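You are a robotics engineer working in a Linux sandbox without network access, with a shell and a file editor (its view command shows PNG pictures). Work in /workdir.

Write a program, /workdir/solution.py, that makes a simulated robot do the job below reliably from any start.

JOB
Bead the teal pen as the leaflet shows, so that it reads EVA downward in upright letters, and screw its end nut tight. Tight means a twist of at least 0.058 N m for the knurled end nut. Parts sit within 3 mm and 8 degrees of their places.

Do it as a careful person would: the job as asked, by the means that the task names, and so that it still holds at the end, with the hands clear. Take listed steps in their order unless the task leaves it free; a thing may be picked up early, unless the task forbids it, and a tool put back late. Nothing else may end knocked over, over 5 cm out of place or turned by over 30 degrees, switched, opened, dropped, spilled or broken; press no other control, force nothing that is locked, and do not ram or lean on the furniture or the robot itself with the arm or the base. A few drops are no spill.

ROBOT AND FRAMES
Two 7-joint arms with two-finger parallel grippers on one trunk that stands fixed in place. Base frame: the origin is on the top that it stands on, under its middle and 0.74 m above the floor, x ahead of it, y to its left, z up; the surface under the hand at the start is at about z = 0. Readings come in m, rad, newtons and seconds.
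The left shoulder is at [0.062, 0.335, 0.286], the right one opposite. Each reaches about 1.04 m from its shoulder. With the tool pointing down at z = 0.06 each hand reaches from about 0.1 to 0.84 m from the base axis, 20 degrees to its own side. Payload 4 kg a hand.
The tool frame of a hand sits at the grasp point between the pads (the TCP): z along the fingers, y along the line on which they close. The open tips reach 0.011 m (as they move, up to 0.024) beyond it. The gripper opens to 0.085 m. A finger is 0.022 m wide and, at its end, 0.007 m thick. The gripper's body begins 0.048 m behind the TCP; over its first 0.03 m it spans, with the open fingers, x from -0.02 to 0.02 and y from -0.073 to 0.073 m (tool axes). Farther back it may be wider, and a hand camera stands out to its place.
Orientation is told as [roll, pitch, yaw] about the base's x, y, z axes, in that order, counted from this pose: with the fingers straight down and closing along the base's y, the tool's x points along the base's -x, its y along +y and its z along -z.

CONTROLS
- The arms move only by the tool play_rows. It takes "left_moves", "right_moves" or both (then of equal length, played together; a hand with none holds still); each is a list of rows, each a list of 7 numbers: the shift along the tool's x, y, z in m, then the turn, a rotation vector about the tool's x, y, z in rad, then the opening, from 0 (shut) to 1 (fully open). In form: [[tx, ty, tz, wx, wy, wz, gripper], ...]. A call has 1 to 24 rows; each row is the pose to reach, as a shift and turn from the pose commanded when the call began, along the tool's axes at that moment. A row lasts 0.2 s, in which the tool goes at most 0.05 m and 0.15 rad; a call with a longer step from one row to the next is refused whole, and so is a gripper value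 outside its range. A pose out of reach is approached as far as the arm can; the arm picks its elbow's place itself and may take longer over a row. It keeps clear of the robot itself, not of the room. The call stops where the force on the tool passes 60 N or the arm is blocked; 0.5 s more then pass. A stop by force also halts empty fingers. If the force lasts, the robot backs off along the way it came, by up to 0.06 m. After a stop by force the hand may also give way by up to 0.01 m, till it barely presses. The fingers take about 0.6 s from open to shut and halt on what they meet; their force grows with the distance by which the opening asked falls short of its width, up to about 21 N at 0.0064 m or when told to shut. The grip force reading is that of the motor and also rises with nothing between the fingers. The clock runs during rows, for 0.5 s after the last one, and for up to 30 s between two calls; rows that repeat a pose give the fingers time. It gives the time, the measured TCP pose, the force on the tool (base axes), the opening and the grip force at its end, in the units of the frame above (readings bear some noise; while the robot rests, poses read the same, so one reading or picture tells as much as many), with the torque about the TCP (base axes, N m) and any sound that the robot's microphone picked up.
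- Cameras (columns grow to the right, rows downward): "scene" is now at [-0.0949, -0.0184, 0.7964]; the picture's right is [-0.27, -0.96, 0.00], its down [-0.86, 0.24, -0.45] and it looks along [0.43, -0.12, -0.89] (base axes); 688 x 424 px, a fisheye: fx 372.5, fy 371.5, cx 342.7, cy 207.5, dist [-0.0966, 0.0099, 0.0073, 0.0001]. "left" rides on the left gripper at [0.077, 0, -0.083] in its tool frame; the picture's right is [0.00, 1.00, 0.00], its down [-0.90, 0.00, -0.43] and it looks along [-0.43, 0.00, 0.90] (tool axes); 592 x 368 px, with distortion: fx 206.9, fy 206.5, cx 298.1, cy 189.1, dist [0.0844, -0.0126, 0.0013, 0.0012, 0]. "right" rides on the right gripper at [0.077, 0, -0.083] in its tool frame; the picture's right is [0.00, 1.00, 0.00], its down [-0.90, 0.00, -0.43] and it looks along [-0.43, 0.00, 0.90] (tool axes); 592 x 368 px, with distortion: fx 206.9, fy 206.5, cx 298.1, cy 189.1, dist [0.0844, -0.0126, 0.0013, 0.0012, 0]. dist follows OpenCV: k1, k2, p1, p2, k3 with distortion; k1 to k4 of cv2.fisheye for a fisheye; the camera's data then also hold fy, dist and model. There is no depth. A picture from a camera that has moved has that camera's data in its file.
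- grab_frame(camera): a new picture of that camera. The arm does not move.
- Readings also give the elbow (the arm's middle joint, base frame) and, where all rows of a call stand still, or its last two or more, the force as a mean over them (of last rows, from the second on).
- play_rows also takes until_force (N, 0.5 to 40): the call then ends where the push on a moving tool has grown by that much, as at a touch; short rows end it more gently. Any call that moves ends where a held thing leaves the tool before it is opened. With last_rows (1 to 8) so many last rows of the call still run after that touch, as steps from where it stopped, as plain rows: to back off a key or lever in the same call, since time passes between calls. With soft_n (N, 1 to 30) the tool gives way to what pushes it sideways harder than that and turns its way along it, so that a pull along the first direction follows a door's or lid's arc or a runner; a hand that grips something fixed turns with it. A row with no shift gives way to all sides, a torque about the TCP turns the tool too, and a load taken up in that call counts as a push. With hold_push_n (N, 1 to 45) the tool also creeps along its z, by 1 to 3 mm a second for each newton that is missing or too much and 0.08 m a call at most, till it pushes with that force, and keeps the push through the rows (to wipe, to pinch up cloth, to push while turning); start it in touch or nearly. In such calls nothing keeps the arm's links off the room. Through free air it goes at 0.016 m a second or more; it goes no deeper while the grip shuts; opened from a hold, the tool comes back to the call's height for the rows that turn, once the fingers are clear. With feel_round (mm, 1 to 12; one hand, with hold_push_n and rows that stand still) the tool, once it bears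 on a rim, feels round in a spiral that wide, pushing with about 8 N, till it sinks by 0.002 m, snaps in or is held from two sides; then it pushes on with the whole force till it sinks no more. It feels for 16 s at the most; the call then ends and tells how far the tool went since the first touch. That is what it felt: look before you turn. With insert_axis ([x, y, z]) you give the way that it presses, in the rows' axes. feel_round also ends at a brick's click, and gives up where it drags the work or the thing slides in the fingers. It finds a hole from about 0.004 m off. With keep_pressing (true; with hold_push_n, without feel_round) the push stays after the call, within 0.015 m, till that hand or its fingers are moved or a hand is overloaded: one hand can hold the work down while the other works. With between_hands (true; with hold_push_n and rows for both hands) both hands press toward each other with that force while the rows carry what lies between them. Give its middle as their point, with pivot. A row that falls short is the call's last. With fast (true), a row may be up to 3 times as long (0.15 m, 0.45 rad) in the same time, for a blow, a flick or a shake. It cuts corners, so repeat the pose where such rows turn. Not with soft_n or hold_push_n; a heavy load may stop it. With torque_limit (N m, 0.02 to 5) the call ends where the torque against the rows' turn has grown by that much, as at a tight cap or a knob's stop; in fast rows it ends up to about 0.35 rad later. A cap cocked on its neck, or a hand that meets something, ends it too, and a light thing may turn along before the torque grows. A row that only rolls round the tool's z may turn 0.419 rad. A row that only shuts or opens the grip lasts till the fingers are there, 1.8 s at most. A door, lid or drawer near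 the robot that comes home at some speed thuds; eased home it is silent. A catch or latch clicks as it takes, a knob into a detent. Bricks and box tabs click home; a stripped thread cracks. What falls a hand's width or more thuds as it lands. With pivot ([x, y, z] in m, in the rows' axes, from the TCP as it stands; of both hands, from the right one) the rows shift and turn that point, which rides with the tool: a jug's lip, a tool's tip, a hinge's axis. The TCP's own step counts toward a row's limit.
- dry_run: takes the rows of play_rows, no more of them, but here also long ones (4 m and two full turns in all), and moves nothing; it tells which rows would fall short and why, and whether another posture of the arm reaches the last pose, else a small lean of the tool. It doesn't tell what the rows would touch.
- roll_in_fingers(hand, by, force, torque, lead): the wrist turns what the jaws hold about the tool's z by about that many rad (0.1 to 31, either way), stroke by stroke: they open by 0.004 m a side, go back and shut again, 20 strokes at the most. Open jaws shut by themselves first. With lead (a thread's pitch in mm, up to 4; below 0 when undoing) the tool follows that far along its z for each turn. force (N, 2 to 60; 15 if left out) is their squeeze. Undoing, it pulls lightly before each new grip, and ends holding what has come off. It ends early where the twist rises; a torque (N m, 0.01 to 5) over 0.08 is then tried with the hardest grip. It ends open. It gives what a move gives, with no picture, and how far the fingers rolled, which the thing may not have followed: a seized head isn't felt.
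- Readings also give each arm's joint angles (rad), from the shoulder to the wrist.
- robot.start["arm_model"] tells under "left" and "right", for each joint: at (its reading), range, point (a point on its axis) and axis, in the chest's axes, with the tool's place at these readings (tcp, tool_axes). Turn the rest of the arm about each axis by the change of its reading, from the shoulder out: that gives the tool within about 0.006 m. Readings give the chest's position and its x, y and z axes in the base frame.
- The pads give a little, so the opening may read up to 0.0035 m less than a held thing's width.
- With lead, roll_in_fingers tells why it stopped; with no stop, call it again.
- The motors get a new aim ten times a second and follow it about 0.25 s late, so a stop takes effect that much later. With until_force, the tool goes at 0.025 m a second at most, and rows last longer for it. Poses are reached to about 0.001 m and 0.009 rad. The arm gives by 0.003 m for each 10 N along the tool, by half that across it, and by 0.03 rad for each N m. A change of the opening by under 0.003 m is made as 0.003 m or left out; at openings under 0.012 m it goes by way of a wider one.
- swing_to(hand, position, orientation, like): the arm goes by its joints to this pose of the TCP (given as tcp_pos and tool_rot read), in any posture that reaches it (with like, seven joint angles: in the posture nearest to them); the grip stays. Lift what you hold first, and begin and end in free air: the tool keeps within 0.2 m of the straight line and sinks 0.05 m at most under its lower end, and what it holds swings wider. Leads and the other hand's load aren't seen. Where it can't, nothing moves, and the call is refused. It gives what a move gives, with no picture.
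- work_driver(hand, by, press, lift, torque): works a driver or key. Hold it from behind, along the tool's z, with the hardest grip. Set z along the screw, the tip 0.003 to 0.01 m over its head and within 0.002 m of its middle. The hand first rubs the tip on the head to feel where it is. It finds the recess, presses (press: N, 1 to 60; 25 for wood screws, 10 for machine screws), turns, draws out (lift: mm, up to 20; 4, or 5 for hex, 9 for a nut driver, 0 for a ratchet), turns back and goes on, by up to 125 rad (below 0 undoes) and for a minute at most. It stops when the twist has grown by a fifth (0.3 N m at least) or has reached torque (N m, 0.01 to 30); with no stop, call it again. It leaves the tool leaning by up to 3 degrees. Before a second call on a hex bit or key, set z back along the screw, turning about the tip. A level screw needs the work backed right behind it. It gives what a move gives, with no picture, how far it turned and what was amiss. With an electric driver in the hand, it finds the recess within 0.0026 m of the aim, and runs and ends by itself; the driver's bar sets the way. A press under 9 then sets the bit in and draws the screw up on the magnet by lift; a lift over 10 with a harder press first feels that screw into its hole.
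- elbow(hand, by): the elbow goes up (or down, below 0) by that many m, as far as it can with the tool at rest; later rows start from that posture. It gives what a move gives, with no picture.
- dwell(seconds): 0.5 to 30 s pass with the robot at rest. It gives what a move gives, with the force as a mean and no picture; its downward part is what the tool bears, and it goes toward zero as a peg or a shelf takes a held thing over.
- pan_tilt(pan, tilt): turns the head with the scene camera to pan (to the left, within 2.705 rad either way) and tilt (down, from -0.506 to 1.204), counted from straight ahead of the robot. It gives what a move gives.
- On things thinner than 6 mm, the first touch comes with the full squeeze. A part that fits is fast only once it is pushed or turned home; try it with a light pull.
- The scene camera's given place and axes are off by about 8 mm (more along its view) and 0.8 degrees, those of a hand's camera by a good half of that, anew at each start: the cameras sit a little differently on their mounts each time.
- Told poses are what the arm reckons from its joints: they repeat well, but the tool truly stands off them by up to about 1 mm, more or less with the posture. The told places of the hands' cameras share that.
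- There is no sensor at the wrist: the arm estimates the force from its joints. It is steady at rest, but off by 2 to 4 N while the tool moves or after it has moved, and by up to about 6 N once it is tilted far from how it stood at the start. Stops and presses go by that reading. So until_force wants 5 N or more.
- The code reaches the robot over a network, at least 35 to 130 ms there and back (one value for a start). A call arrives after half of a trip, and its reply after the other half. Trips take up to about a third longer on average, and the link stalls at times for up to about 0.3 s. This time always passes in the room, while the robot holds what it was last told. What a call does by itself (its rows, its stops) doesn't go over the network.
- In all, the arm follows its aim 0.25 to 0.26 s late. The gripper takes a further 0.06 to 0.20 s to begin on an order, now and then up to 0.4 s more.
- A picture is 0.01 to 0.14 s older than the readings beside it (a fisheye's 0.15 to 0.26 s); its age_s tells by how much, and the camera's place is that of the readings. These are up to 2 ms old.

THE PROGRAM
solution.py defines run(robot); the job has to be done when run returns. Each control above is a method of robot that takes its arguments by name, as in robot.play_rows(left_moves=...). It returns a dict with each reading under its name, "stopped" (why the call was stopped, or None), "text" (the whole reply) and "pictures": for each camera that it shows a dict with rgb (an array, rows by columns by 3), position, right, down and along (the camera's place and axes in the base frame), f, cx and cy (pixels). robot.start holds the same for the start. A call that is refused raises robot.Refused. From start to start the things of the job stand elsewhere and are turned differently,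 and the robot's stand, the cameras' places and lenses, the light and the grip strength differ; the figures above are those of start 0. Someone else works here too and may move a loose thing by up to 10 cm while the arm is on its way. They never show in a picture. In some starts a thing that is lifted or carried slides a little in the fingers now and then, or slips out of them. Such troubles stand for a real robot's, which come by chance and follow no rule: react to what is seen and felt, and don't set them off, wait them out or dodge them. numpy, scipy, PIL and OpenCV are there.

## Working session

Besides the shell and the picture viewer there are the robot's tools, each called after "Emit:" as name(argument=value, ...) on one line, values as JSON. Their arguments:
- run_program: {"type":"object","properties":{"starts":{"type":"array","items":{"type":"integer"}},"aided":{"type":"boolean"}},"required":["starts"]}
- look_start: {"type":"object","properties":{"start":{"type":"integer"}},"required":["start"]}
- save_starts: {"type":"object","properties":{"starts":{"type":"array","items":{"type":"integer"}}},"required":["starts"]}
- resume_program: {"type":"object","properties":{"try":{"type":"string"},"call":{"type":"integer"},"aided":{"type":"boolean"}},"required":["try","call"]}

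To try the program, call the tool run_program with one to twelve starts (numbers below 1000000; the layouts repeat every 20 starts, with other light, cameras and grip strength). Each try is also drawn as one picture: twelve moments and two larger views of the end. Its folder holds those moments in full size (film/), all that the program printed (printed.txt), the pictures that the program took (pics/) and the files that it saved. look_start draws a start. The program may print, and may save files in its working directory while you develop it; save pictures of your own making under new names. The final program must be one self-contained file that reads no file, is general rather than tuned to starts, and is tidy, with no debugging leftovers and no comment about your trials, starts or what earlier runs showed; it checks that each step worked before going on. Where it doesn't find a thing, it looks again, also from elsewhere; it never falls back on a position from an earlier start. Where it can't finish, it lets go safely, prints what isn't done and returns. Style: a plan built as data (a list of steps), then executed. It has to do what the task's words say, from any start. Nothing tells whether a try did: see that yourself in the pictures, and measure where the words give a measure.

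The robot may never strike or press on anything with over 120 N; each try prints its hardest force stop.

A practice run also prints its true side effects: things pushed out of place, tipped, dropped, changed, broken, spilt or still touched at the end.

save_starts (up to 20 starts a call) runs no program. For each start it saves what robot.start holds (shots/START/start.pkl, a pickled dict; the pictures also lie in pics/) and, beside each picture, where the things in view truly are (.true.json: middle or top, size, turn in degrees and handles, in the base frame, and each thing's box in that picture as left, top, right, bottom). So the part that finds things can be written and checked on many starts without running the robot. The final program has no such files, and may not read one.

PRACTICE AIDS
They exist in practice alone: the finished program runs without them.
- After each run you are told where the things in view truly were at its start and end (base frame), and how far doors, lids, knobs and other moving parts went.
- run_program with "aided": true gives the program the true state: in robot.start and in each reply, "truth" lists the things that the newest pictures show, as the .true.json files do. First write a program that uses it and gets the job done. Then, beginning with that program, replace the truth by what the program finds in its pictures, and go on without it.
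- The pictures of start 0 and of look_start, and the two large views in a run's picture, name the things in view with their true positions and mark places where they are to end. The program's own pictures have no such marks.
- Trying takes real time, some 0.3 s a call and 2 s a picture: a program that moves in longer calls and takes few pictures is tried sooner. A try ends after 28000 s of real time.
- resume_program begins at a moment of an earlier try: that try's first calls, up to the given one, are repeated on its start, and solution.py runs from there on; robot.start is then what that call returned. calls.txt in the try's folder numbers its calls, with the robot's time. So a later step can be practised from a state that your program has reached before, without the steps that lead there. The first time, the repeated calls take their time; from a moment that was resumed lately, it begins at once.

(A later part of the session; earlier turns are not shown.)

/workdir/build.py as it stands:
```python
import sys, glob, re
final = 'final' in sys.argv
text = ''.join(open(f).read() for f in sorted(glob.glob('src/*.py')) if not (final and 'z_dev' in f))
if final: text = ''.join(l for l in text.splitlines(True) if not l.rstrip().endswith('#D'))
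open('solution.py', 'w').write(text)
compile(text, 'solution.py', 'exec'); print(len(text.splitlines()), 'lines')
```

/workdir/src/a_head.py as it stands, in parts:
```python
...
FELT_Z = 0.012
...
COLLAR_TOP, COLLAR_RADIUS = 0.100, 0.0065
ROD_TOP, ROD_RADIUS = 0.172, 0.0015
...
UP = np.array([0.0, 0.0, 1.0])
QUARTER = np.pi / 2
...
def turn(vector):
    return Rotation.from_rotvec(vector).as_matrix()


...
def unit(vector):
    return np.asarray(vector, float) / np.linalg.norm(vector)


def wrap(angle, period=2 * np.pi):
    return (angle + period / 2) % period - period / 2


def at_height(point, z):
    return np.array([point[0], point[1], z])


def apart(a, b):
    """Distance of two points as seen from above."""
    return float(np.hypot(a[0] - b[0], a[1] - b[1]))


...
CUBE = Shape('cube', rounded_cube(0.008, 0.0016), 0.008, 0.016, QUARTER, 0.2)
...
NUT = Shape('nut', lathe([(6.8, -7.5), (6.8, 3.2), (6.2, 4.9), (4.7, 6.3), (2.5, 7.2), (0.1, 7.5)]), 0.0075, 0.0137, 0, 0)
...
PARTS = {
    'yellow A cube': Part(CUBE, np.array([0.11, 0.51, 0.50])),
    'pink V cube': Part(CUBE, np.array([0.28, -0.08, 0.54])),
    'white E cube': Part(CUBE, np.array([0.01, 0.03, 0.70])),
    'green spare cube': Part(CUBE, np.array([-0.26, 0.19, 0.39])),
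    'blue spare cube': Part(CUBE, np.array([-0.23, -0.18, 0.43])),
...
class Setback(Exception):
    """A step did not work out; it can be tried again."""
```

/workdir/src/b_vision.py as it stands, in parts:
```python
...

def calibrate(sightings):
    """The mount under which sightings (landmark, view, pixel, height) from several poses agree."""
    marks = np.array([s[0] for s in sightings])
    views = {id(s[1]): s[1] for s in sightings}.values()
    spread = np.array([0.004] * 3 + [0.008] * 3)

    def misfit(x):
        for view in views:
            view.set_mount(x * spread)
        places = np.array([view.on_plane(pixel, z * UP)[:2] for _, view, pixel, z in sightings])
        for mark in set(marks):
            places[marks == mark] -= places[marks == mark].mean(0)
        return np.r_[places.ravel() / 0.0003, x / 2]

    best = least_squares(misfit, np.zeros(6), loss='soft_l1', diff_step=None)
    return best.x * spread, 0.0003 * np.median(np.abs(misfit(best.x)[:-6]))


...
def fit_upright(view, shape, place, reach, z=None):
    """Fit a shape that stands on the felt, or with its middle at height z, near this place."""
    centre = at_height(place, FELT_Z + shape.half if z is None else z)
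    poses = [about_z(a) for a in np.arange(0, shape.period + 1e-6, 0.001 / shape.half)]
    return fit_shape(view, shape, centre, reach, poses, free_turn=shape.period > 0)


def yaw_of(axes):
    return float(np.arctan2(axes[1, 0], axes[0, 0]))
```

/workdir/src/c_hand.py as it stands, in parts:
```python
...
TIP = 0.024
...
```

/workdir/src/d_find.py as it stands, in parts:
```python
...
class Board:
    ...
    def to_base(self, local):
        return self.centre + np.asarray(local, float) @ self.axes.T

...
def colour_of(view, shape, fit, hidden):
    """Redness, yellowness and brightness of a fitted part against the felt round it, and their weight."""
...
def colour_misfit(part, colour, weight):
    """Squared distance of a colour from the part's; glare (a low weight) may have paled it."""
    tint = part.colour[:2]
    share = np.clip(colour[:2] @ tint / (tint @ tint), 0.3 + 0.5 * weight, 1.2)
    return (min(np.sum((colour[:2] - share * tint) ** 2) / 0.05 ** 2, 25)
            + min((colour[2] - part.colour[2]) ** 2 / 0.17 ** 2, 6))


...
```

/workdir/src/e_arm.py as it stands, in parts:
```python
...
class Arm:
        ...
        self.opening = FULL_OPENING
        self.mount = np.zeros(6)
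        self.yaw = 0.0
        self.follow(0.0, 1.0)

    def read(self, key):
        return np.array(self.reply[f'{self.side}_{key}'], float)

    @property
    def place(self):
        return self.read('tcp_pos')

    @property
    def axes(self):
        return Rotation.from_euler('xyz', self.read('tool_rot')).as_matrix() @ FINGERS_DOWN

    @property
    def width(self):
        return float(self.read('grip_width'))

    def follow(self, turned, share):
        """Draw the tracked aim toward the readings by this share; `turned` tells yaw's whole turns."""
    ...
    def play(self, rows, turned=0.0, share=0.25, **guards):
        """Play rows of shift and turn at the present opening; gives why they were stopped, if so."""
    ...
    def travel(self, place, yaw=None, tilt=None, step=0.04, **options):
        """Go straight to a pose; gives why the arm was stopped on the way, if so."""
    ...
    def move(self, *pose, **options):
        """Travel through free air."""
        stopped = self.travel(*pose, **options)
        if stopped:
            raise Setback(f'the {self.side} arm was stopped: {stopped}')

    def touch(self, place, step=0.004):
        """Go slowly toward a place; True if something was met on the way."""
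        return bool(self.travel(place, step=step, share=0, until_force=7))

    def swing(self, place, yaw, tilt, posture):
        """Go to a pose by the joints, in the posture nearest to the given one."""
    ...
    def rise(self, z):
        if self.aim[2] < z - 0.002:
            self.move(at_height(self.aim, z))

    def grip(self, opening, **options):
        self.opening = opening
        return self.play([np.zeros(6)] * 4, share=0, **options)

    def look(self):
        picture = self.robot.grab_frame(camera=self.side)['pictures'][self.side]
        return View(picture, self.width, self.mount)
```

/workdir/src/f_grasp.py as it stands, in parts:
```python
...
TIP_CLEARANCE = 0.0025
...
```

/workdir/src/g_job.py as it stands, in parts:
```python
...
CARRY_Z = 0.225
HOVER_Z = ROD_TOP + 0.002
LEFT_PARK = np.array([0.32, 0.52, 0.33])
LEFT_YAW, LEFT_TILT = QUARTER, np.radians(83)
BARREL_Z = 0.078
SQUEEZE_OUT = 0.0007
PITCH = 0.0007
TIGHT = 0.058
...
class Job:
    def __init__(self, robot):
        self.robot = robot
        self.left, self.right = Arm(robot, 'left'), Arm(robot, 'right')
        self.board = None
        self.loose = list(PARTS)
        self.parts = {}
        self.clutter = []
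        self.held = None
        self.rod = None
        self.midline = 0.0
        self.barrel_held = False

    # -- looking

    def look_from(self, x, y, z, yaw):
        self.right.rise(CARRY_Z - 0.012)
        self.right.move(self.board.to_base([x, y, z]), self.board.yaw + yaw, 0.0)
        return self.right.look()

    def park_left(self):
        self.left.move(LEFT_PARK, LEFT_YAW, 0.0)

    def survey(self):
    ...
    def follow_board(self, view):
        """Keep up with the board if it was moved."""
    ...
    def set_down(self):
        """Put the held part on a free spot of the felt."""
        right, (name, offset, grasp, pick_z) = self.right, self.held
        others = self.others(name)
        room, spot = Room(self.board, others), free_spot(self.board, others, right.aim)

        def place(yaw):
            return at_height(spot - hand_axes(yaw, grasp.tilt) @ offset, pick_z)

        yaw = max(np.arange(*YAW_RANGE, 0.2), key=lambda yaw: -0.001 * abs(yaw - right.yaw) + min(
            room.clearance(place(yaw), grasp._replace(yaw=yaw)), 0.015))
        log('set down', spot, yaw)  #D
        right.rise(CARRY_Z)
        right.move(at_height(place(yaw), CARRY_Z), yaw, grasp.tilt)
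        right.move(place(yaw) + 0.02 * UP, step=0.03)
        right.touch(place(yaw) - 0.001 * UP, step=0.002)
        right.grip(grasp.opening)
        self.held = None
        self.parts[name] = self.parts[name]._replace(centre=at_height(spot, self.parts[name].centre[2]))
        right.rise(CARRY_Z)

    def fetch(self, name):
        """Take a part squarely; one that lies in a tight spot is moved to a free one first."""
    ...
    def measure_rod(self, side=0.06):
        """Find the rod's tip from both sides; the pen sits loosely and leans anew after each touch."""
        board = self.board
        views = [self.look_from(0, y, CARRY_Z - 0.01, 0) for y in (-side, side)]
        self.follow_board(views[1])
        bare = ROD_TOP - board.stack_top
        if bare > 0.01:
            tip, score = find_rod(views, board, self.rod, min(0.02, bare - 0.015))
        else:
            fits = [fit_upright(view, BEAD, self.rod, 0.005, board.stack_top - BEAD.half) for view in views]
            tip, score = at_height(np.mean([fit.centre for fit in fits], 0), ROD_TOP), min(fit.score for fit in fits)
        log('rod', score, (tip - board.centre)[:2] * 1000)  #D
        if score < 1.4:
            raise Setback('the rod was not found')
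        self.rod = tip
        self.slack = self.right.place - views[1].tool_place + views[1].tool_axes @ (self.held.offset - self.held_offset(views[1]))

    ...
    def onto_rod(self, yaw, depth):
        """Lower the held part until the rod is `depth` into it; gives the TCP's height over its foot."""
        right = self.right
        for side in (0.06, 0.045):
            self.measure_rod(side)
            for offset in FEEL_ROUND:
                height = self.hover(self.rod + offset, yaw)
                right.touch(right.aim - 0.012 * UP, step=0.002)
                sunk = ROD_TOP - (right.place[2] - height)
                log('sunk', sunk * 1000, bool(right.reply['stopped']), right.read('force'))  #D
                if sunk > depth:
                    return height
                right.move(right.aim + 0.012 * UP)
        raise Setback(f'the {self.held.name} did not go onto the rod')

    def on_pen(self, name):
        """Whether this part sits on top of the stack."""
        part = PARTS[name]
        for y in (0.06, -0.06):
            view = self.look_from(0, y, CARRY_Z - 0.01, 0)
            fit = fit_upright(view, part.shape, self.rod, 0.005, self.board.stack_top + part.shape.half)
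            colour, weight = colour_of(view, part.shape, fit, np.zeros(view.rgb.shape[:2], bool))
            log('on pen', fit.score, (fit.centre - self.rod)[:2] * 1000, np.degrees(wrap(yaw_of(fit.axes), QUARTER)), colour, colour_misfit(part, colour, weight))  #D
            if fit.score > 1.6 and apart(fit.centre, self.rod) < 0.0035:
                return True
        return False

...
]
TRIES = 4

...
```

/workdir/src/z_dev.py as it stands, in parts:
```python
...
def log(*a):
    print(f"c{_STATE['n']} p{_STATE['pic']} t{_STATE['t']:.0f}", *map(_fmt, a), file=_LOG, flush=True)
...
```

```bash
cd /workdir; python3 - <<'E'
s=open('src/g_job.py').read()
def sub(a,b,cnt=1):
    global s
    assert s.count(a)>=1,a
    s=s.replace(a,b,cnt)
sub("LEFT_PARK = np.array([0.32, 0.52, 0.33])\n","""SWING_Z = 0.36
LEFT_PARK, RIGHT_READY = np.array([0.32, 0.52, SWING_Z]), np.array([0.36, -0.1, SWING_Z])
LEFT_POSTURE = [-0.2, 1.1, -0.4, 2.0, 1.2, -1.1, 0.3]
RIGHT_POSTURE = [0.3, 0.3, -0.4, 1.5, 0.1, 1.4, 2.3]
""")
sub("""        self.barrel_held = False

    # -- looking""","""        self.on_rod = False
        self.barrel_held = False
        self.tried = set()

    def ready_arms(self):
        \"\"\"Park the left hand on its side and give the right wrist room to turn.\"\"\"
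        self.left.move(LEFT_PARK)
        self.left.swing(LEFT_PARK, LEFT_YAW, LEFT_TILT, LEFT_POSTURE)
        self.right.rise(SWING_Z)
        self.right.swing(RIGHT_READY, 0.0, 0.0, RIGHT_POSTURE)

    # -- looking""")
sub("""        self.right.move(self.board.to_base([x, y, z]), self.board.yaw + yaw, 0.0)
        return self.right.look()

    def park_left(self):
        self.left.move(LEFT_PARK, LEFT_YAW, 0.0)
""","""        self.right.move(self.board.to_base([x, y, z]), self.board.yaw + yaw, 0.0, step=self.pace)
        return self.right.look()
""")
sub("""    def ready_arms(self):""","""    @property
    def pace(self):
        \"\"\"Length of a row; parts are carried slowly, so that one that slips does not roll far.\"\"\"
        return 0.018 if self.held else 0.04

    def ready_arms(self):""")
sub("""        self.follow_board(views[1])
        bare""","""        if not self.barrel_held:
            self.follow_board(views[1])
        bare""")
sub("right.move(at_height(place(yaw), CARRY_Z), yaw, grasp.tilt)","right.move(at_height(place(yaw), CARRY_Z), yaw, grasp.tilt, step=self.pace)")
sub("""                if sunk > depth:
                    return height""","""                if sunk > depth:
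                    self.on_rod = True
                    return height""")
a=s.index("    def on_pen(self, name):"); 
s=s[:a]+'''    def let_go(self):
        self.right.grip(PARTS[self.held.name].shape.width + 0.016)
        self.held, self.on_rod = None, False

    def on_pen(self, name, foot):
        """How far over the height `foot` this part sits on the pen; None if it is not there."""
        part, z = PARTS[name], foot + PARTS[name].shape.half
        views = [self.look_from(0, y, CARRY_Z - 0.01, 0) for y in (0.06, -0.06)]
        fits = [fit_upright(view, part.shape, self.rod, 0.006, z) for view in views]
        misfit = min(colour_misfit(part, *colour_of(view, part.shape, fit, np.zeros(view.rgb.shape[:2], bool)))
                     for view, fit in zip(views, fits))
        centre = triangulate([(view.place, fit.centre) for view, fit in zip(views, fits)])
        log('on pen', name[:2], [fit.score for fit in fits], (centre - at_height(self.rod, z)) * 1000, misfit, [np.degrees(wrap(yaw_of(fit.axes), QUARTER)) for fit in fits])  #D
        if min(fit.score for fit in fits) < 1.5 or misfit > 20 or apart(centre, self.board.centre) > 0.008:
            return None
        return centre[2] - z

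    def seated(self, name):
        gap = self.on_pen(name, self.board.stack_top)
        return gap is not None and abs(gap) < 0.003

    def thread(self, name):
        right, board, shape = self.right, self.board, PARTS[name].shape
        if name not in self.tried or not self.seated(name):
            self.tried.add(name)
            self.fetch(name)
            height = self.onto_rod(board.yaw, 0.007)
            right.touch(at_height(right.aim, max(board.stack_top + height - 0.002, ROD_TOP - 0.046)), step=0.005)
            log('seat', (right.place[2] - height - board.stack_top) * 1000, bool(right.reply['stopped']), right.read('force'))  #D
            self.let_go()
            if not self.seated(name):
                raise Setback(f'the {name} is not on the pen')
        board.stack_top += 2 * shape.half
        self.loose.remove(name)

    # -- the left hand

    def left_round_pen(self, z):
        """Bring the open left fingers round the pen from the side."""
        left, board = self.left, self.board
        left.opening = 0.04
        if left.aim[2] > 0.25:
            left.swing(board.to_base([0, 0.25, 0.26]), board.yaw + LEFT_YAW, LEFT_TILT, LEFT_POSTURE)
            left.move(board.to_base([0, 0.06, z + 0.007]), step=0.025)
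        log('left', left.read('joint angles'), left.read('elbow'))  #D
        if left.touch(board.to_base([0, 0.002, z])):
            raise Setback('the left hand met something on the way to the pen')

    def hold_barrel(self):
        """Take the barrel, so that the pen cannot spin."""
        if not self.barrel_held:
            self.left_round_pen(BARREL_Z)
            self.left.grip(0.0, soft_n=3)
            log('left', self.left.place - self.board.centre, self.left.read('force'), self.left.read('wrist_torque'), self.left.width)  #D
            self.left.look()  #D
            if abs(self.left.width - BARREL_WIDTH) > 0.003:
                raise Setback('the left hand missed the barrel')
            self.barrel_held = True

    def withdraw_left(self):
        left = self.left
        if left.aim[2] < 0.25:
            left.grip(0.04)
            self.barrel_held = False
            left.move(self.board.to_base([0, 0.06, left.aim[2] + 0.007]), step=0.015)
            left.move(self.board.to_base([0, 0.25, 0.26]), step=0.025)
        left.move(LEFT_PARK)

    def square_letters(self):
        """Pinch the cubes two at a time, which turns their faces into line."""
        left = self.left
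        self.right.rise(CARRY_Z + 0.02)
        left.look()  #D
        for z in COLLAR_TOP + 2 * CUBE.half * np.array([1, 2]):
            left.grip(0.04)
            self.barrel_held = False
            self.left_round_pen(z)
            left.grip(0.0, soft_n=3)
            log('square', left.width, left.place - self.board.centre, left.read('force'))  #D
            left.look()  #D
            if abs(left.width - CUBE.width) > 0.001:
                raise Setback('the cubes did not turn into line')
        self.withdraw_left()

    # -- the nut

    def roll(self, angle, step, **guards):
        """Turn the right hand about its own axis, clockwise as seen from above."""
        turns = np.linspace(0, angle, int(np.ceil(abs(angle) / step)) + 1)[1:]
        return self.right.play([np.array([0, 0, 0, 0, 0, a]) for a in turns], -angle, **guards)

    def grip_nut_on_rod(self, gap):
        """Take hold of a nut that already sits on the rod's end."""
        right, board = self.right, self.board
        self.hold_barrel()
        self.measure_rod()
        place = at_height(self.rod, board.stack_top + gap + FELT_Z + TIP_CLEARANCE + TIP - FELT_Z)
        right.opening = NUT.width + 0.016
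        right.move(place + 0.03 * UP, board.yaw, 0.0)
        if right.touch(place):
            raise Setback('the fingers met something on the way to the nut')
        right.grip(0.0)

    def start_nut(self):
        """Set the nut on the rod and turn it in until a light pull does not lift it off."""
        right = self.right
        gap = self.on_pen('end nut', ROD_TOP - 0.003) if 'end nut' in self.tried else None
        self.tried.add('end nut')
        if gap is None:
            self.fetch('end nut')
            self.hold_barrel()
            self.onto_rod(self.board.yaw, 0.0012)
        else:
            raise Setback('todo')
        for _ in range(2):
            stopped = self.roll(2.4, 0.2, hold_push_n=5)
            log('turn', right.place, right.read('force'), right.read('joint angles')[6], stopped)  #D
        self.left.look()  #D
        start = right.place
        right.travel(start + 0.006 * UP, step=0.001, share=0, until_force=10)
        rose = right.place[2] - start[2]
        log('pull', rose * 1000, right.read('force'), bool(right.reply['stopped']))  #D
        right.move(right.aim - 0.003 * UP, share=0)
        if rose > 0.003:
            self.on_rod = False
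            raise Setback('the nut did not catch the thread')
        self.let_go()
        self.roll(-2.4, 0.4)
        log('free', right.place - start)  #D

    def run_nut_down(self):
        right = self.right
        for _ in range(5):
            right.reply = self.robot.roll_in_fingers(hand='right', by=12, force=15, torque=0.075, lead=PITCH * 1000)
            right.follow(0.0, 1)
            log('roll', right.place, right.reply['left_wrist_torque'], right.reply['stopped'], right.reply.get('fingers rolled'), right.read('joint angles')[6])  #D
            self.left.look()  #D
            if right.reply['stopped']:
                return
        raise Setback('the nut does not come home')

    def twist(self):
        """The torque about the pen that the resting left hand feels."""
        return self.robot.dwell(seconds=1.0)['left_wrist_torque'][2]

    def tighten_nut(self):
        right = self.right
        right.grip(NUT.width + 0.016)
        self.roll(-0.3, 0.4)
        log('open', self.twist())  #D
        right.grip(0.0)
        idle = self.twist()
        log('shut', idle)  #D
        for _ in range(15):
            self.roll(0.03, 0.03, share=0)
            twist = idle - self.twist()
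            log('snug', twist, right.read('joint angles')[6])  #D
            self.left.look()  #D
            if twist > 1.5 * TIGHT:
                break
        else:
            raise Setback('the nut does not come tight')
        right.grip(NUT.width + 0.016)
        log('open', self.twist())  #D

    def inspect(self):
        gap = self.on_pen('end nut', self.board.stack_top)
        if gap is None or gap > 0.002:
            raise Setback('the nut does not sit on the focal bead')

    def clear_hands(self):
        """Let go safely: a part that is on the rod stays there, any other is put on the felt."""
        if self.held and (self.on_rod or self.right.width < 0.006):
            self.let_go()
        if self.held:
            self.right.rise(CARRY_Z)
            self.withdraw_left()
            self.set_down()
        self.right.grip(0.035)
        self.right.rise(CARRY_Z + 0.02)
        self.withdraw_left()


PLAN = [
    ('get the arms ready', Job.ready_arms, ()),
    ('find the pen and the parts', Job.survey, ()),
    ('thread the A', Job.thread, ('yellow A cube',)),
    ('thread the V', Job.thread, ('pink V cube',)),
    ('thread the E', Job.thread, ('white E cube',)),
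    ('thread the focal bead', Job.thread, ('purple bead',)),
    ('start the end nut', Job.start_nut, ()),
    ('run the nut down', Job.run_nut_down, ()),
    ('tighten the nut', Job.tighten_nut, ()),
    ('line up the letters', Job.square_letters, ()),
    ('inspect the pen', Job.inspect, ()),
    ('take the hands clear', Job.clear_hands, ()),
]
'''+s[s.index("TRIES = 4"):]
sub("BARREL_Z = 0.078","BARREL_Z, BARREL_WIDTH = 0.078, 0.0115")
open('src/g_job.py','w').write(s)
s=open('src/b_vision.py').read()
sub('''def calibrate(sightings):''','''def triangulate(lines):
    """The point nearest to these lines, each given by two points."""
    across = [np.eye(3) - np.outer(unit(b - a), unit(b - a)) for a, b in lines]
    return np.linalg.solve(sum(across), sum(m @ a for m, (a, _) in zip(across, lines)))


def calibrate(sightings):''')
open('src/b_vision.py','w').write(s)
E
python3 build.py
```

```text
1188 lines
```

Emit:
run_program(starts=[61,64,66,68,72,75,77,78], aided=true)

```text
start 61: the program ran to its end; ended at 617 s after 386 calls; force stops 0; side effects: none; picture: runs/018_start61/film.png
truly, at the start (base frame, m): yellow letter cube middle [0.387, 0.105, 0.02], turned -149.0 degrees; pink letter cube middle [0.359, -0.136, 0.02], turned 61.0 degrees; white letter cube middle [0.285, -0.014, 0.02], turned -94.0 degrees; purple focal bead middle [0.256, 0.11, 0.021], turned 69.0 degrees; knurled end nut middle [0.213, 0.042, 0.02], turned -91.0 degrees; teal pen middle [0.315, -0.07, 0.094], turned -90.0 degrees; leaflet middle [0.583, -0.06, 0.133], turned -92.0 degrees; blue letter cube middle [0.365, -0.28, 0.02], turned -104.0 degrees; grey project board middle [0.315, -0.07, 0.027], turned -90.0 degrees; green letter cube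 middle [0.355, 0.06, 0.02], turned -82.0 degrees
truly, at the end (base frame, m): yellow letter cube middle [0.315, -0.071, 0.108], turned -87.0 degrees; pink letter cube middle [0.315, -0.071, 0.124], turned -87.0 degrees; white letter cube middle [0.315, -0.071, 0.14], turned -88.0 degrees; purple focal bead middle [0.316, -0.071, 0.157], turned 99.0 degrees; knurled end nut middle [0.316, -0.071, 0.173], turned -79.0 degrees; teal pen middle [0.316, -0.071, 0.094], turned -87.0 degrees; grey project board middle [0.315, -0.07, 0.027], turned -90.0 degrees; green letter cube middle [0.355, 0.06, 0.02], turned -82.0 degrees; leaflet middle [0.583, -0.06, 0.133], turned -92.0 degrees; blue letter cube middle [0.365, -0.28, 0.02], turned -104.0 degrees
tighten the nut: the nut does not come tight
tighten the nut: the nut does not come tight
tighten the nut: the nut does not come tight
tighten the nut: the nut does not come tight
Not done: tighten the nut, line up the letters, inspect the pen, take the hands clear

start 64: the program ran to its end; ended at 656 s after 400 calls; force stops 0; side effects: none; picture: runs/018_start64/film.png
truly, at the start (base frame, m): yellow letter cube middle [0.434, -0.161, 0.02], turned 138.0 degrees; pink letter cube middle [0.457, -0.082, 0.02], turned -81.0 degrees; white letter cube middle [0.368, -0.103, 0.02], turned -148.0 degrees; purple focal bead middle [0.267, 0.188, 0.021], turned -121.0 degrees; knurled end nut middle [0.263, 0.064, 0.02], turned 73.0 degrees; blue letter cube middle [0.415, -0.23, 0.02], turned -104.0 degrees; green letter cube middle [0.405, 0.11, 0.02], turned -82.0 degrees; teal pen middle [0.365, -0.02, 0.094], turned -90.0 degrees; leaflet middle [0.623, -0.02, 0.133], turned -90.0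 degrees; grey project board middle [0.365, -0.02, 0.027], turned -90.0 degrees
truly, at the end (base frame, m): yellow letter cube middle [0.365, -0.021, 0.108], turned -175.0 degrees; pink letter cube middle [0.365, -0.021, 0.124], turned 5.0 degrees; white letter cube middle [0.365, -0.021, 0.14], turned 92.0 degrees; purple focal bead middle [0.365, -0.021, 0.157], turned -89.0 degrees; knurled end nut middle [0.366, -0.021, 0.173], turned 97.0 degrees; teal pen middle [0.366, -0.021, 0.094], turned -85.0 degrees; grey project board middle [0.365, -0.02, 0.027], turned -90.0 degrees; green letter cube middle [0.405, 0.11, 0.02], turned -82.0 degrees; leaflet middle [0.623, -0.02, 0.133], turned -90.0 degrees; blue letter cube middle [0.415, -0.23, 0.02], turned -104.0 degrees
get the arms ready: it found no way there; nothing moved
thread the E: the white E cube slid in the fingers
tighten the nut: the nut does not come tight
tighten the nut: the nut does not come tight
tighten the nut: the nut does not come tight
tighten the nut: the nut does not come tight
Not done: tighten the nut, line up the letters, inspect the pen, take the hands clear

start 66: the program ran to its end; ended at 669 s after 421 calls; force stops 0; side effects: none; picture: runs/018_start66/film.png
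truly, at the start (base frame, m): yellow letter cube middle [0.391, -0.2, 0.02], turned 180.0 degrees; pink letter cube middle [0.382, 0.111, 0.02], turned 98.0 degrees; white letter cube middle [0.334, -0.113, 0.02], turned -5.0 degrees; purple focal bead middle [0.24, -0.143, 0.021], turned 156.0 degrees; knurled end nut middle [0.208, 0.082, 0.02], turned -25.0 degrees; blue letter cube middle [0.365, -0.28, 0.02], turned -104.0 degrees; teal pen middle [0.315, -0.07, 0.094], turned -90.0 degrees; green letter cube middle [0.355, 0.06, 0.02], turned -82.0 degrees; leaflet middle [0.573, -0.07, 0.133], turned -90.0 degrees; grey project board middle [0.315, -0.07, 0.027], turned -90.0 degrees
truly, at the end (base frame, m): yellow letter cube middle [0.316, -0.072, 0.108], turned 174.0 degrees; pink letter cube middle [0.316, -0.072, 0.124], turned 173.0 degrees; white letter cube middle [0.317, -0.072, 0.14], turned 173.0 degrees; purple focal bead middle [0.317, -0.073, 0.157], turned 179.0 degrees; knurled end nut middle [0.316, -0.073, 0.173], turned -18.0 degrees; teal pen middle [0.316, -0.071, 0.094], turned -94.0 degrees; grey project board middle [0.315, -0.07, 0.027], turned -90.0 degrees; green letter cube middle [0.355, 0.06, 0.02], turned -82.0 degrees; leaflet middle [0.573, -0.07, 0.133], turned -90.0 degrees
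thread the A: the yellow A cube is no longer where it was seen
tighten the nut: the nut does not come tight
tighten the nut: the nut does not come tight
tighten the nut: the nut does not come tight
tighten the nut: the nut does not come tight
Not done: tighten the nut, line up the letters, inspect the pen, take the hands clear

start 68: the program ran to its end; ended at 552 s after 437 calls; force stops 0; side effects: none; picture: runs/018_start68/film.png
truly, at the start (base frame, m): yellow letter cube middle [0.309, 0.195, 0.02], turned 66.0 degrees; pink letter cube middle [0.292, 0.125, 0.02], turned 46.0 degrees; white letter cube middle [0.383, 0.051, 0.02], turned 57.0 degrees; purple focal bead middle [0.22, 0.186, 0.021], turned -30.0 degrees; knurled end nut middle [0.174, 0.213, 0.02], turned -39.0 degrees; teal pen middle [0.315, 0.03, 0.094], turned -90.0 degrees; leaflet middle [0.58, 0.017, 0.133], turned -91.0 degrees; grey project board middle [0.315, 0.03, 0.027], turned -90.0 degrees; green letter cube middle [0.355, 0.16, 0.02], turned -82.0 degrees; blue letter cube middle [0.365, -0.18, 0.02], turned -104.0 degrees; second window handle middle [0.729, 0.506, 0.637], turned to 0.0 degrees (shut 0.0, open 90.0)
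truly, at the end (base frame, m): yellow letter cube middle [0.318, 0.029, 0.108], turned 89.0 degrees; pink letter cube middle [0.319, 0.028, 0.124], turned 89.0 degrees; white letter cube middle [0.319, 0.028, 0.14], turned 89.0 degrees; purple focal bead middle [0.371, -0.072, 0.022], turned 104.0 degrees; teal pen middle [0.317, 0.029, 0.094], turned -91.0 degrees; blue letter cube middle [0.365, -0.18, 0.02], turned -104.0 degrees; grey project board middle [0.315, 0.03, 0.027], turned -90.0 degrees; leaflet middle [0.58, 0.017, 0.133], turned -91.0 degrees; green letter cube middle [0.355, 0.16, 0.02], turned -82.0 degrees
truly, parts that move: second window handle turns from 0 (shut) to 90 (open) degrees: 0 at the start, 0 to 0 on the way, 0 at the end
thread the V: the right arm was stopped: the held thing left the tool
thread the V: the pink V cube slid in the fingers
thread the V: the right arm was stopped: the held thing left the tool
thread the focal bead: the purple bead slid in the fingers
clearing the hands: the right arm was stopped: the held thing left the tool
thread the focal bead: the purple bead slid in the fingers
thread the focal bead: the purple bead did not go onto the rod
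thread the focal bead: the purple bead slid in the fingers
Not done: thread the focal bead, start the end nut, run the nut down, tighten the nut, line up the letters, inspect the pen, take the hands clear

start 72: the program ran to its end; ended at 393 s after 329 calls; force stops 0; side effects: none; picture: runs/018_start72/film.png
truly, at the start (base frame, m): yellow letter cube middle [0.429, 0.058, 0.02], turned 84.0 degrees; pink letter cube middle [0.396, 0.128, 0.02], turned 68.0 degrees; white letter cube middle [0.364, 0.086, 0.02], turned -13.0 degrees; purple focal bead middle [0.266, 0.107, 0.021], turned 84.0 degrees; knurled end nut middle [0.293, -0.253, 0.02], turned 86.0 degrees; teal pen middle [0.365, 0.03, 0.094], turned -90.0 degrees; green letter cube middle [0.405, 0.16, 0.02], turned -82.0 degrees; leaflet middle [0.629, 0.049, 0.133], turned -92.0 degrees; blue letter cube middle [0.415, -0.18, 0.02], turned -104.0 degrees; grey project board middle [0.365, 0.03, 0.027], turned -90.0 degrees
truly, at the end (base frame, m): yellow letter cube middle [0.367, 0.029, 0.108], turned -89.0 degrees; pink letter cube middle [0.368, 0.029, 0.124], turned 180.0 degrees; white letter cube middle [0.369, 0.028, 0.14], turned 0.0 degrees; purple focal bead middle [0.251, -0.015, 0.021], turned 59.0 degrees; knurled end nut middle [0.293, -0.253, 0.02], turned 86.0 degrees; teal pen middle [0.367, 0.029, 0.094], turned -91.0 degrees; grey project board middle [0.365, 0.03, 0.027], turned -90.0 degrees; blue letter cube middle [0.415, -0.18, 0.02], turned -104.0 degrees; green letter cube middle [0.405, 0.16, 0.02], turned -82.0 degrees; leaflet middle [0.629, 0.049, 0.133], turned -92.0 degrees
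get the arms ready: it found no way there; nothing moved
thread the E: the white E cube is no longer where it was seen
thread the focal bead: the purple bead slipped out of the fingers
thread the focal bead: the purple bead slid in the fingers
thread the focal bead: the purple bead slid in the fingers
thread the focal bead: the purple bead is not on the pen
Not done: thread the focal bead, start the end nut, run the nut down, tighten the nut, line up the letters, inspect the pen, take the hands clear

start 75: the program ran to its end; ended at 733 s after 495 calls; force stops 0; side effects: none; picture: runs/018_start75/film.png
truly, at the start (base frame, m): yellow letter cube middle [0.358, 0.137, 0.02], turned 150.0 degrees; pink letter cube middle [0.343, -0.001, 0.02], turned -128.0 degrees; white letter cube middle [0.438, 0.155, 0.02], turned 48.0 degrees; purple focal bead middle [0.295, 0.218, 0.021], turned -79.0 degrees; knurled end nut middle [0.288, -0.145, 0.02], turned -140.0 degrees; teal pen middle [0.365, 0.08, 0.094], turned -90.0 degrees; blue letter cube middle [0.415, -0.13, 0.02], turned -104.0 degrees; leaflet middle [0.627, 0.077, 0.133], turned -89.0 degrees; green letter cube middle [0.405, 0.21, 0.02], turned -82.0 degrees; grey project board middle [0.365, 0.08, 0.027], turned -90.0 degrees
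truly, at the end (base frame, m): yellow letter cube middle [0.366, 0.078, 0.108], turned -3.0 degrees; pink letter cube middle [0.366, 0.078, 0.124], turned -3.0 degrees; white letter cube middle [0.366, 0.078, 0.14], turned 86.0 degrees; purple focal bead middle [0.366, 0.077, 0.157], turned -131.0 degrees; knurled end nut middle [0.365, 0.077, 0.173], turned -124.0 degrees; teal pen middle [0.365, 0.079, 0.094], turned -92.0 degrees; grey project board middle [0.365, 0.08, 0.027], turned -90.0 degrees; green letter cube middle [0.405, 0.21, 0.02], turned -82.0 degrees; leaflet middle [0.627, 0.077, 0.133], turned -89.0 degrees; blue letter cube middle [0.415, -0.13, 0.02], turned -104.0 degrees
get the arms ready: it found no way there; nothing moved
thread the A: the right arm fell short of a pose
clearing the hands: the right arm fell short of a pose
thread the A: the yellow A cube is no longer where it was seen
thread the V: the pink V cube is no longer where it was seen
thread the focal bead: the right arm was stopped: the held thing left the tool
thread the focal bead: the purple bead slid in the fingers
tighten the nut: the nut does not come tight
tighten the nut: the nut does not come tight
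tighten the nut: the nut does not come tight
tighten the nut: the nut does not come tight
Not done: tighten the nut, line up the letters, inspect the pen, take the hands clear

start 77: the program ran to its end; ended at 459 s after 227 calls; force stops 0; side effects: none; picture: runs/018_start77/film.png
truly, at the start (base frame, m): yellow letter cube middle [0.473, 0.041, 0.02], turned 27.0 degrees; pink letter cube middle [0.36, 0.295, 0.02], turned -151.0 degrees; white letter cube middle [0.465, 0.118, 0.02], turned -93.0 degrees; purple focal bead middle [0.314, 0.121, 0.021], turned -117.0 degrees; knurled end nut middle [0.265, -0.081, 0.02], turned 124.0 degrees; teal pen middle [0.365, 0.08, 0.094], turned -90.0 degrees; leaflet middle [0.623, 0.08, 0.133], turned -90.0 degrees; blue letter cube middle [0.415, -0.13, 0.02], turned -104.0 degrees; green letter cube middle [0.405, 0.21, 0.02], turned -82.0 degrees; grey project board middle [0.365, 0.08, 0.027], turned -90.0 degrees
truly, at the end (base frame, m): yellow letter cube middle [0.366, 0.079, 0.108], turned 90.0 degrees; pink letter cube middle [0.366, 0.079, 0.124], turned -91.0 degrees; white letter cube middle [0.366, 0.079, 0.14], turned -2.0 degrees; purple focal bead middle [0.367, 0.079, 0.157], turned -87.0 degrees; knurled end nut middle [0.366, 0.079, 0.173], turned 141.0 degrees; teal pen middle [0.366, 0.079, 0.094], turned -88.0 degrees; grey project board middle [0.365, 0.08, 0.027], turned -90.0 degrees; blue letter cube middle [0.415, -0.13, 0.02], turned -104.0 degrees; green letter cube middle [0.405, 0.21, 0.02], turned -82.0 degrees; leaflet middle [0.623, 0.08, 0.133], turned -90.0 degrees
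thread the focal bead: the purple bead slid in the fingers
Done.

start 78: the program ran to its end; ended at 328 s after 248 calls; force stops 0; side effects: none; picture: runs/018_start78/film.png
truly, at the start (base frame, m): yellow letter cube middle [0.359, -0.229, 0.02], turned 160.0 degrees; pink letter cube middle [0.374, 0.064, 0.02], turned 121.0 degrees; white letter cube middle [0.397, -0.237, 0.02], turned 71.0 degrees; purple focal bead middle [0.232, -0.251, 0.021], turned -74.0 degrees; knurled end nut middle [0.255, -0.072, 0.02], turned 161.0 degrees; leaflet middle [0.627, -0.081, 0.133], turned -90.0 degrees; green letter cube middle [0.405, 0.01, 0.02], turned -82.0 degrees; teal pen middle [0.365, -0.12, 0.094], turned -90.0 degrees; blue letter cube middle [0.415, -0.33, 0.02], turned -104.0 degrees; grey project board middle [0.365, -0.12, 0.027], turned -90.0 degrees
truly, at the end (base frame, m): yellow letter cube middle [0.364, -0.119, 0.108], turned 180.0 degrees; pink letter cube middle [0.364, -0.119, 0.124], turned -90.0 degrees; white letter cube middle [0.364, -0.119, 0.14], turned 1.0 degrees; purple focal bead middle [0.232, -0.251, 0.021], turned -74.0 degrees; knurled end nut middle [0.255, -0.072, 0.02], turned 161.0 degrees; teal pen middle [0.364, -0.119, 0.094], turned -90.0 degrees; blue letter cube middle [0.415, -0.33, 0.02], turned -104.0 degrees; grey project board middle [0.365, -0.12, 0.027], turned -90.0 degrees; green letter cube middle [0.405, 0.01, 0.02], turned -82.0 degrees
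thread the V: the pink V cube is no longer where it was seen
thread the V: the right arm was stopped: the held thing left the tool
thread the V: the right arm was stopped: the held thing left the tool
thread the E: the right arm was stopped: the held thing left the tool
thread the focal bead: the right arm fell short of a pose
thread the focal bead: the right arm fell short of a pose
thread the focal bead: the right arm fell short of a pose
thread the focal bead: the right arm fell short of a pose
Not done: thread the focal bead, start the end nut, run the nut down, tighten the nut, line up the letters, inspect the pen, take the hands clear
```

```bash
cd /workdir; for s in 61 77; do echo == $s; grep -E " (left|sunk|turn|pull|free|roll|open|shut|snug|square|on pen|real) |>>>" runs/018_start$s/log.txt | sed -n '/ left /,$p' | cut -c1-170 | head -42; done
```

```text
== 61
c150 p44 t222 left [-0.19 1.36 -0.36 2.33 1.42 -1.11 0.56] [0.4631 0.413 0.374]
c152 p44 t228 left [-0.0002 0.0019 0.0777] [-2.90 2.00 -1.30] [-0.53 -0.19 0.17] 0.0116
c161 p48 t238 sunk 2.087 True [1.00 1.30 1.60]
c162 p48 t242 turn [0.3159 -0.0722 0.1955] [-1.00 0.30 5.90] -0.031 None
c163 p48 t246 turn [0.3165 -0.0714 0.1952] [0.00 1.70 4.80] -2.281 None
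c165 p49 t248 pull 1.7 [1.10 2.70 -6.10] False
c168 p49 t253 free [-0.0003 -0.0008 0.0006]
c169 p49 t311 roll [0.3151 -0.0724 0.1946] [-0.23 -0.37 -0.42] None 12.01 0.187
c171 p50 t359 roll [0.3154 -0.0714 0.1929] [-0.6 -0.28 -0.13] None 12.01 -2.086
c173 p51 t411 roll [0.3155 -0.0709 0.1917] [-0.64 -0.28 0] the twist at the wrist rose to the torque asked for 8.57 -0.84
c177 p52 t415 open 0
c179 p52 t418 shut 0
c181 p52 t421 snug 0.02 -0.663
c184 p53 t424 snug 0.02 -0.689
c187 p54 t426 snug 0.02 -0.719
c190 p55 t429 snug 0.04 -0.745
c193 p56 t431 snug 0.05 -0.771
c196 p57 t434 snug 0.01 -0.798
c199 p58 t436 snug -0.06 -0.822
c202 p59 t439 snug 0.03 -0.848
c205 p60 t442 snug 0.01 -0.873
c208 p61 t444 snug -0.04 -0.906
c211 p62 t447 snug -0.07 -0.939
c214 p63 t450 snug 0.03 -0.967
c217 p64 t452 snug 0.02 -0.99
c220 p65 t455 snug 0.03 -1.016
c223 p66 t457 snug -0.02 -1.042
c224 p67 t457 >>> tighten the nut: the nut does not come tight
c233 p67 t473 open 0.26
c235 p67 t476 shut 0.25
c237 p67 t479 snug -0.01 -0.798
c240 p68 t482 snug 0 -0.827
c243 p69 t484 snug 0 -0.859
c246 p70 t487 snug 0 -0.88
c249 p71 t489 snug -0.01 -0.911
c252 p72 t492 snug 0 -0.93
c255 p73 t495 snug -0.01 -0.955
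c258 p74 t497 snug -0.01 -0.986
c261 p75 t500 snug -0.01 -1.014
c264 p76 t502 snug 0 -1.045
c267 p77 t505 snug 0 -1.075
c270 p78 t508 snug -0.01 -1.103
== 77
c160 p48 t222 left [-0.58 1.26 -0.27 2.12 2.02 -1.12 0.09] [0.3912 0.555 0.416]
c162 p48 t227 left [-0.0002 0.0029 0.078] [-1.60 -2.00 0.30] [-0.38 -0.03 0.07] 0.0115
c171 p52 t236 sunk 2.702 True [-0.20 1.00 0.10]
c172 p52 t240 turn [0.3672 0.0784 0.1954] [-2.60 -0.70 5.10] -0.079 None
c173 p52 t244 turn [0.3678 0.0794 0.1948] [-1.50 0.80 6.50] -2.201 None
c175 p53 t246 pull 0.6 [0.00 3.30 -4.50] False
c178 p53 t251 free [-0.0001 -0.0026 -0.0003]
c179 p53 t300 roll [0.3652 0.0775 0.1933] [-0.39 0.14 0.12] None 12.01 -2.501
c181 p54 t356 roll [0.3662 0.079 0.1918] [-0.31 0.16 -0.07] None 12.01 -2.021
c183 p55 t408 roll [0.366 0.0785 0.1906] [-0.44 0.07 0.04] the twist at the wrist rose to the torque asked for 8.639 -0.829
c187 p56 t412 open 0.04
c189 p56 t415 shut 0.03
c191 p56 t417 snug 0.01 -0.675
c194 p57 t419 snug 0.05 -0.702
c197 p58 t422 snug -0.03 -0.726
c200 p59 t424 snug 0.03 -0.749
c203 p60 t426 snug 0.13 -0.778
c206 p61 t430 open -0.05
c209 p62 t433 left [-0.49 1.32 -0.36 2.16 1.85 -1.02 0.18] [0.4169 0.5261 0.3932]
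c211 p62 t437 square 0.0155 [0.0002 0.0025 0.1157] [0.50 -2.90 -1.10]
c213 p63 t439 left [-0.50 1.22 -0.39 2.21 1.84 -1.03 0.13] [0.403 0.523 0.4351]
c215 p63 t442 square 0.0155 [-0 0.0023 0.132] [2.00 -2.40 -2.80]
c224 p66 t456 on pen en [2.30 2.22] [-0.203 0.1471 -0.5803] 0.2614 [0 0]
c227 p66 t460 >>> Done.
c227 p66 t460 real 1159
```

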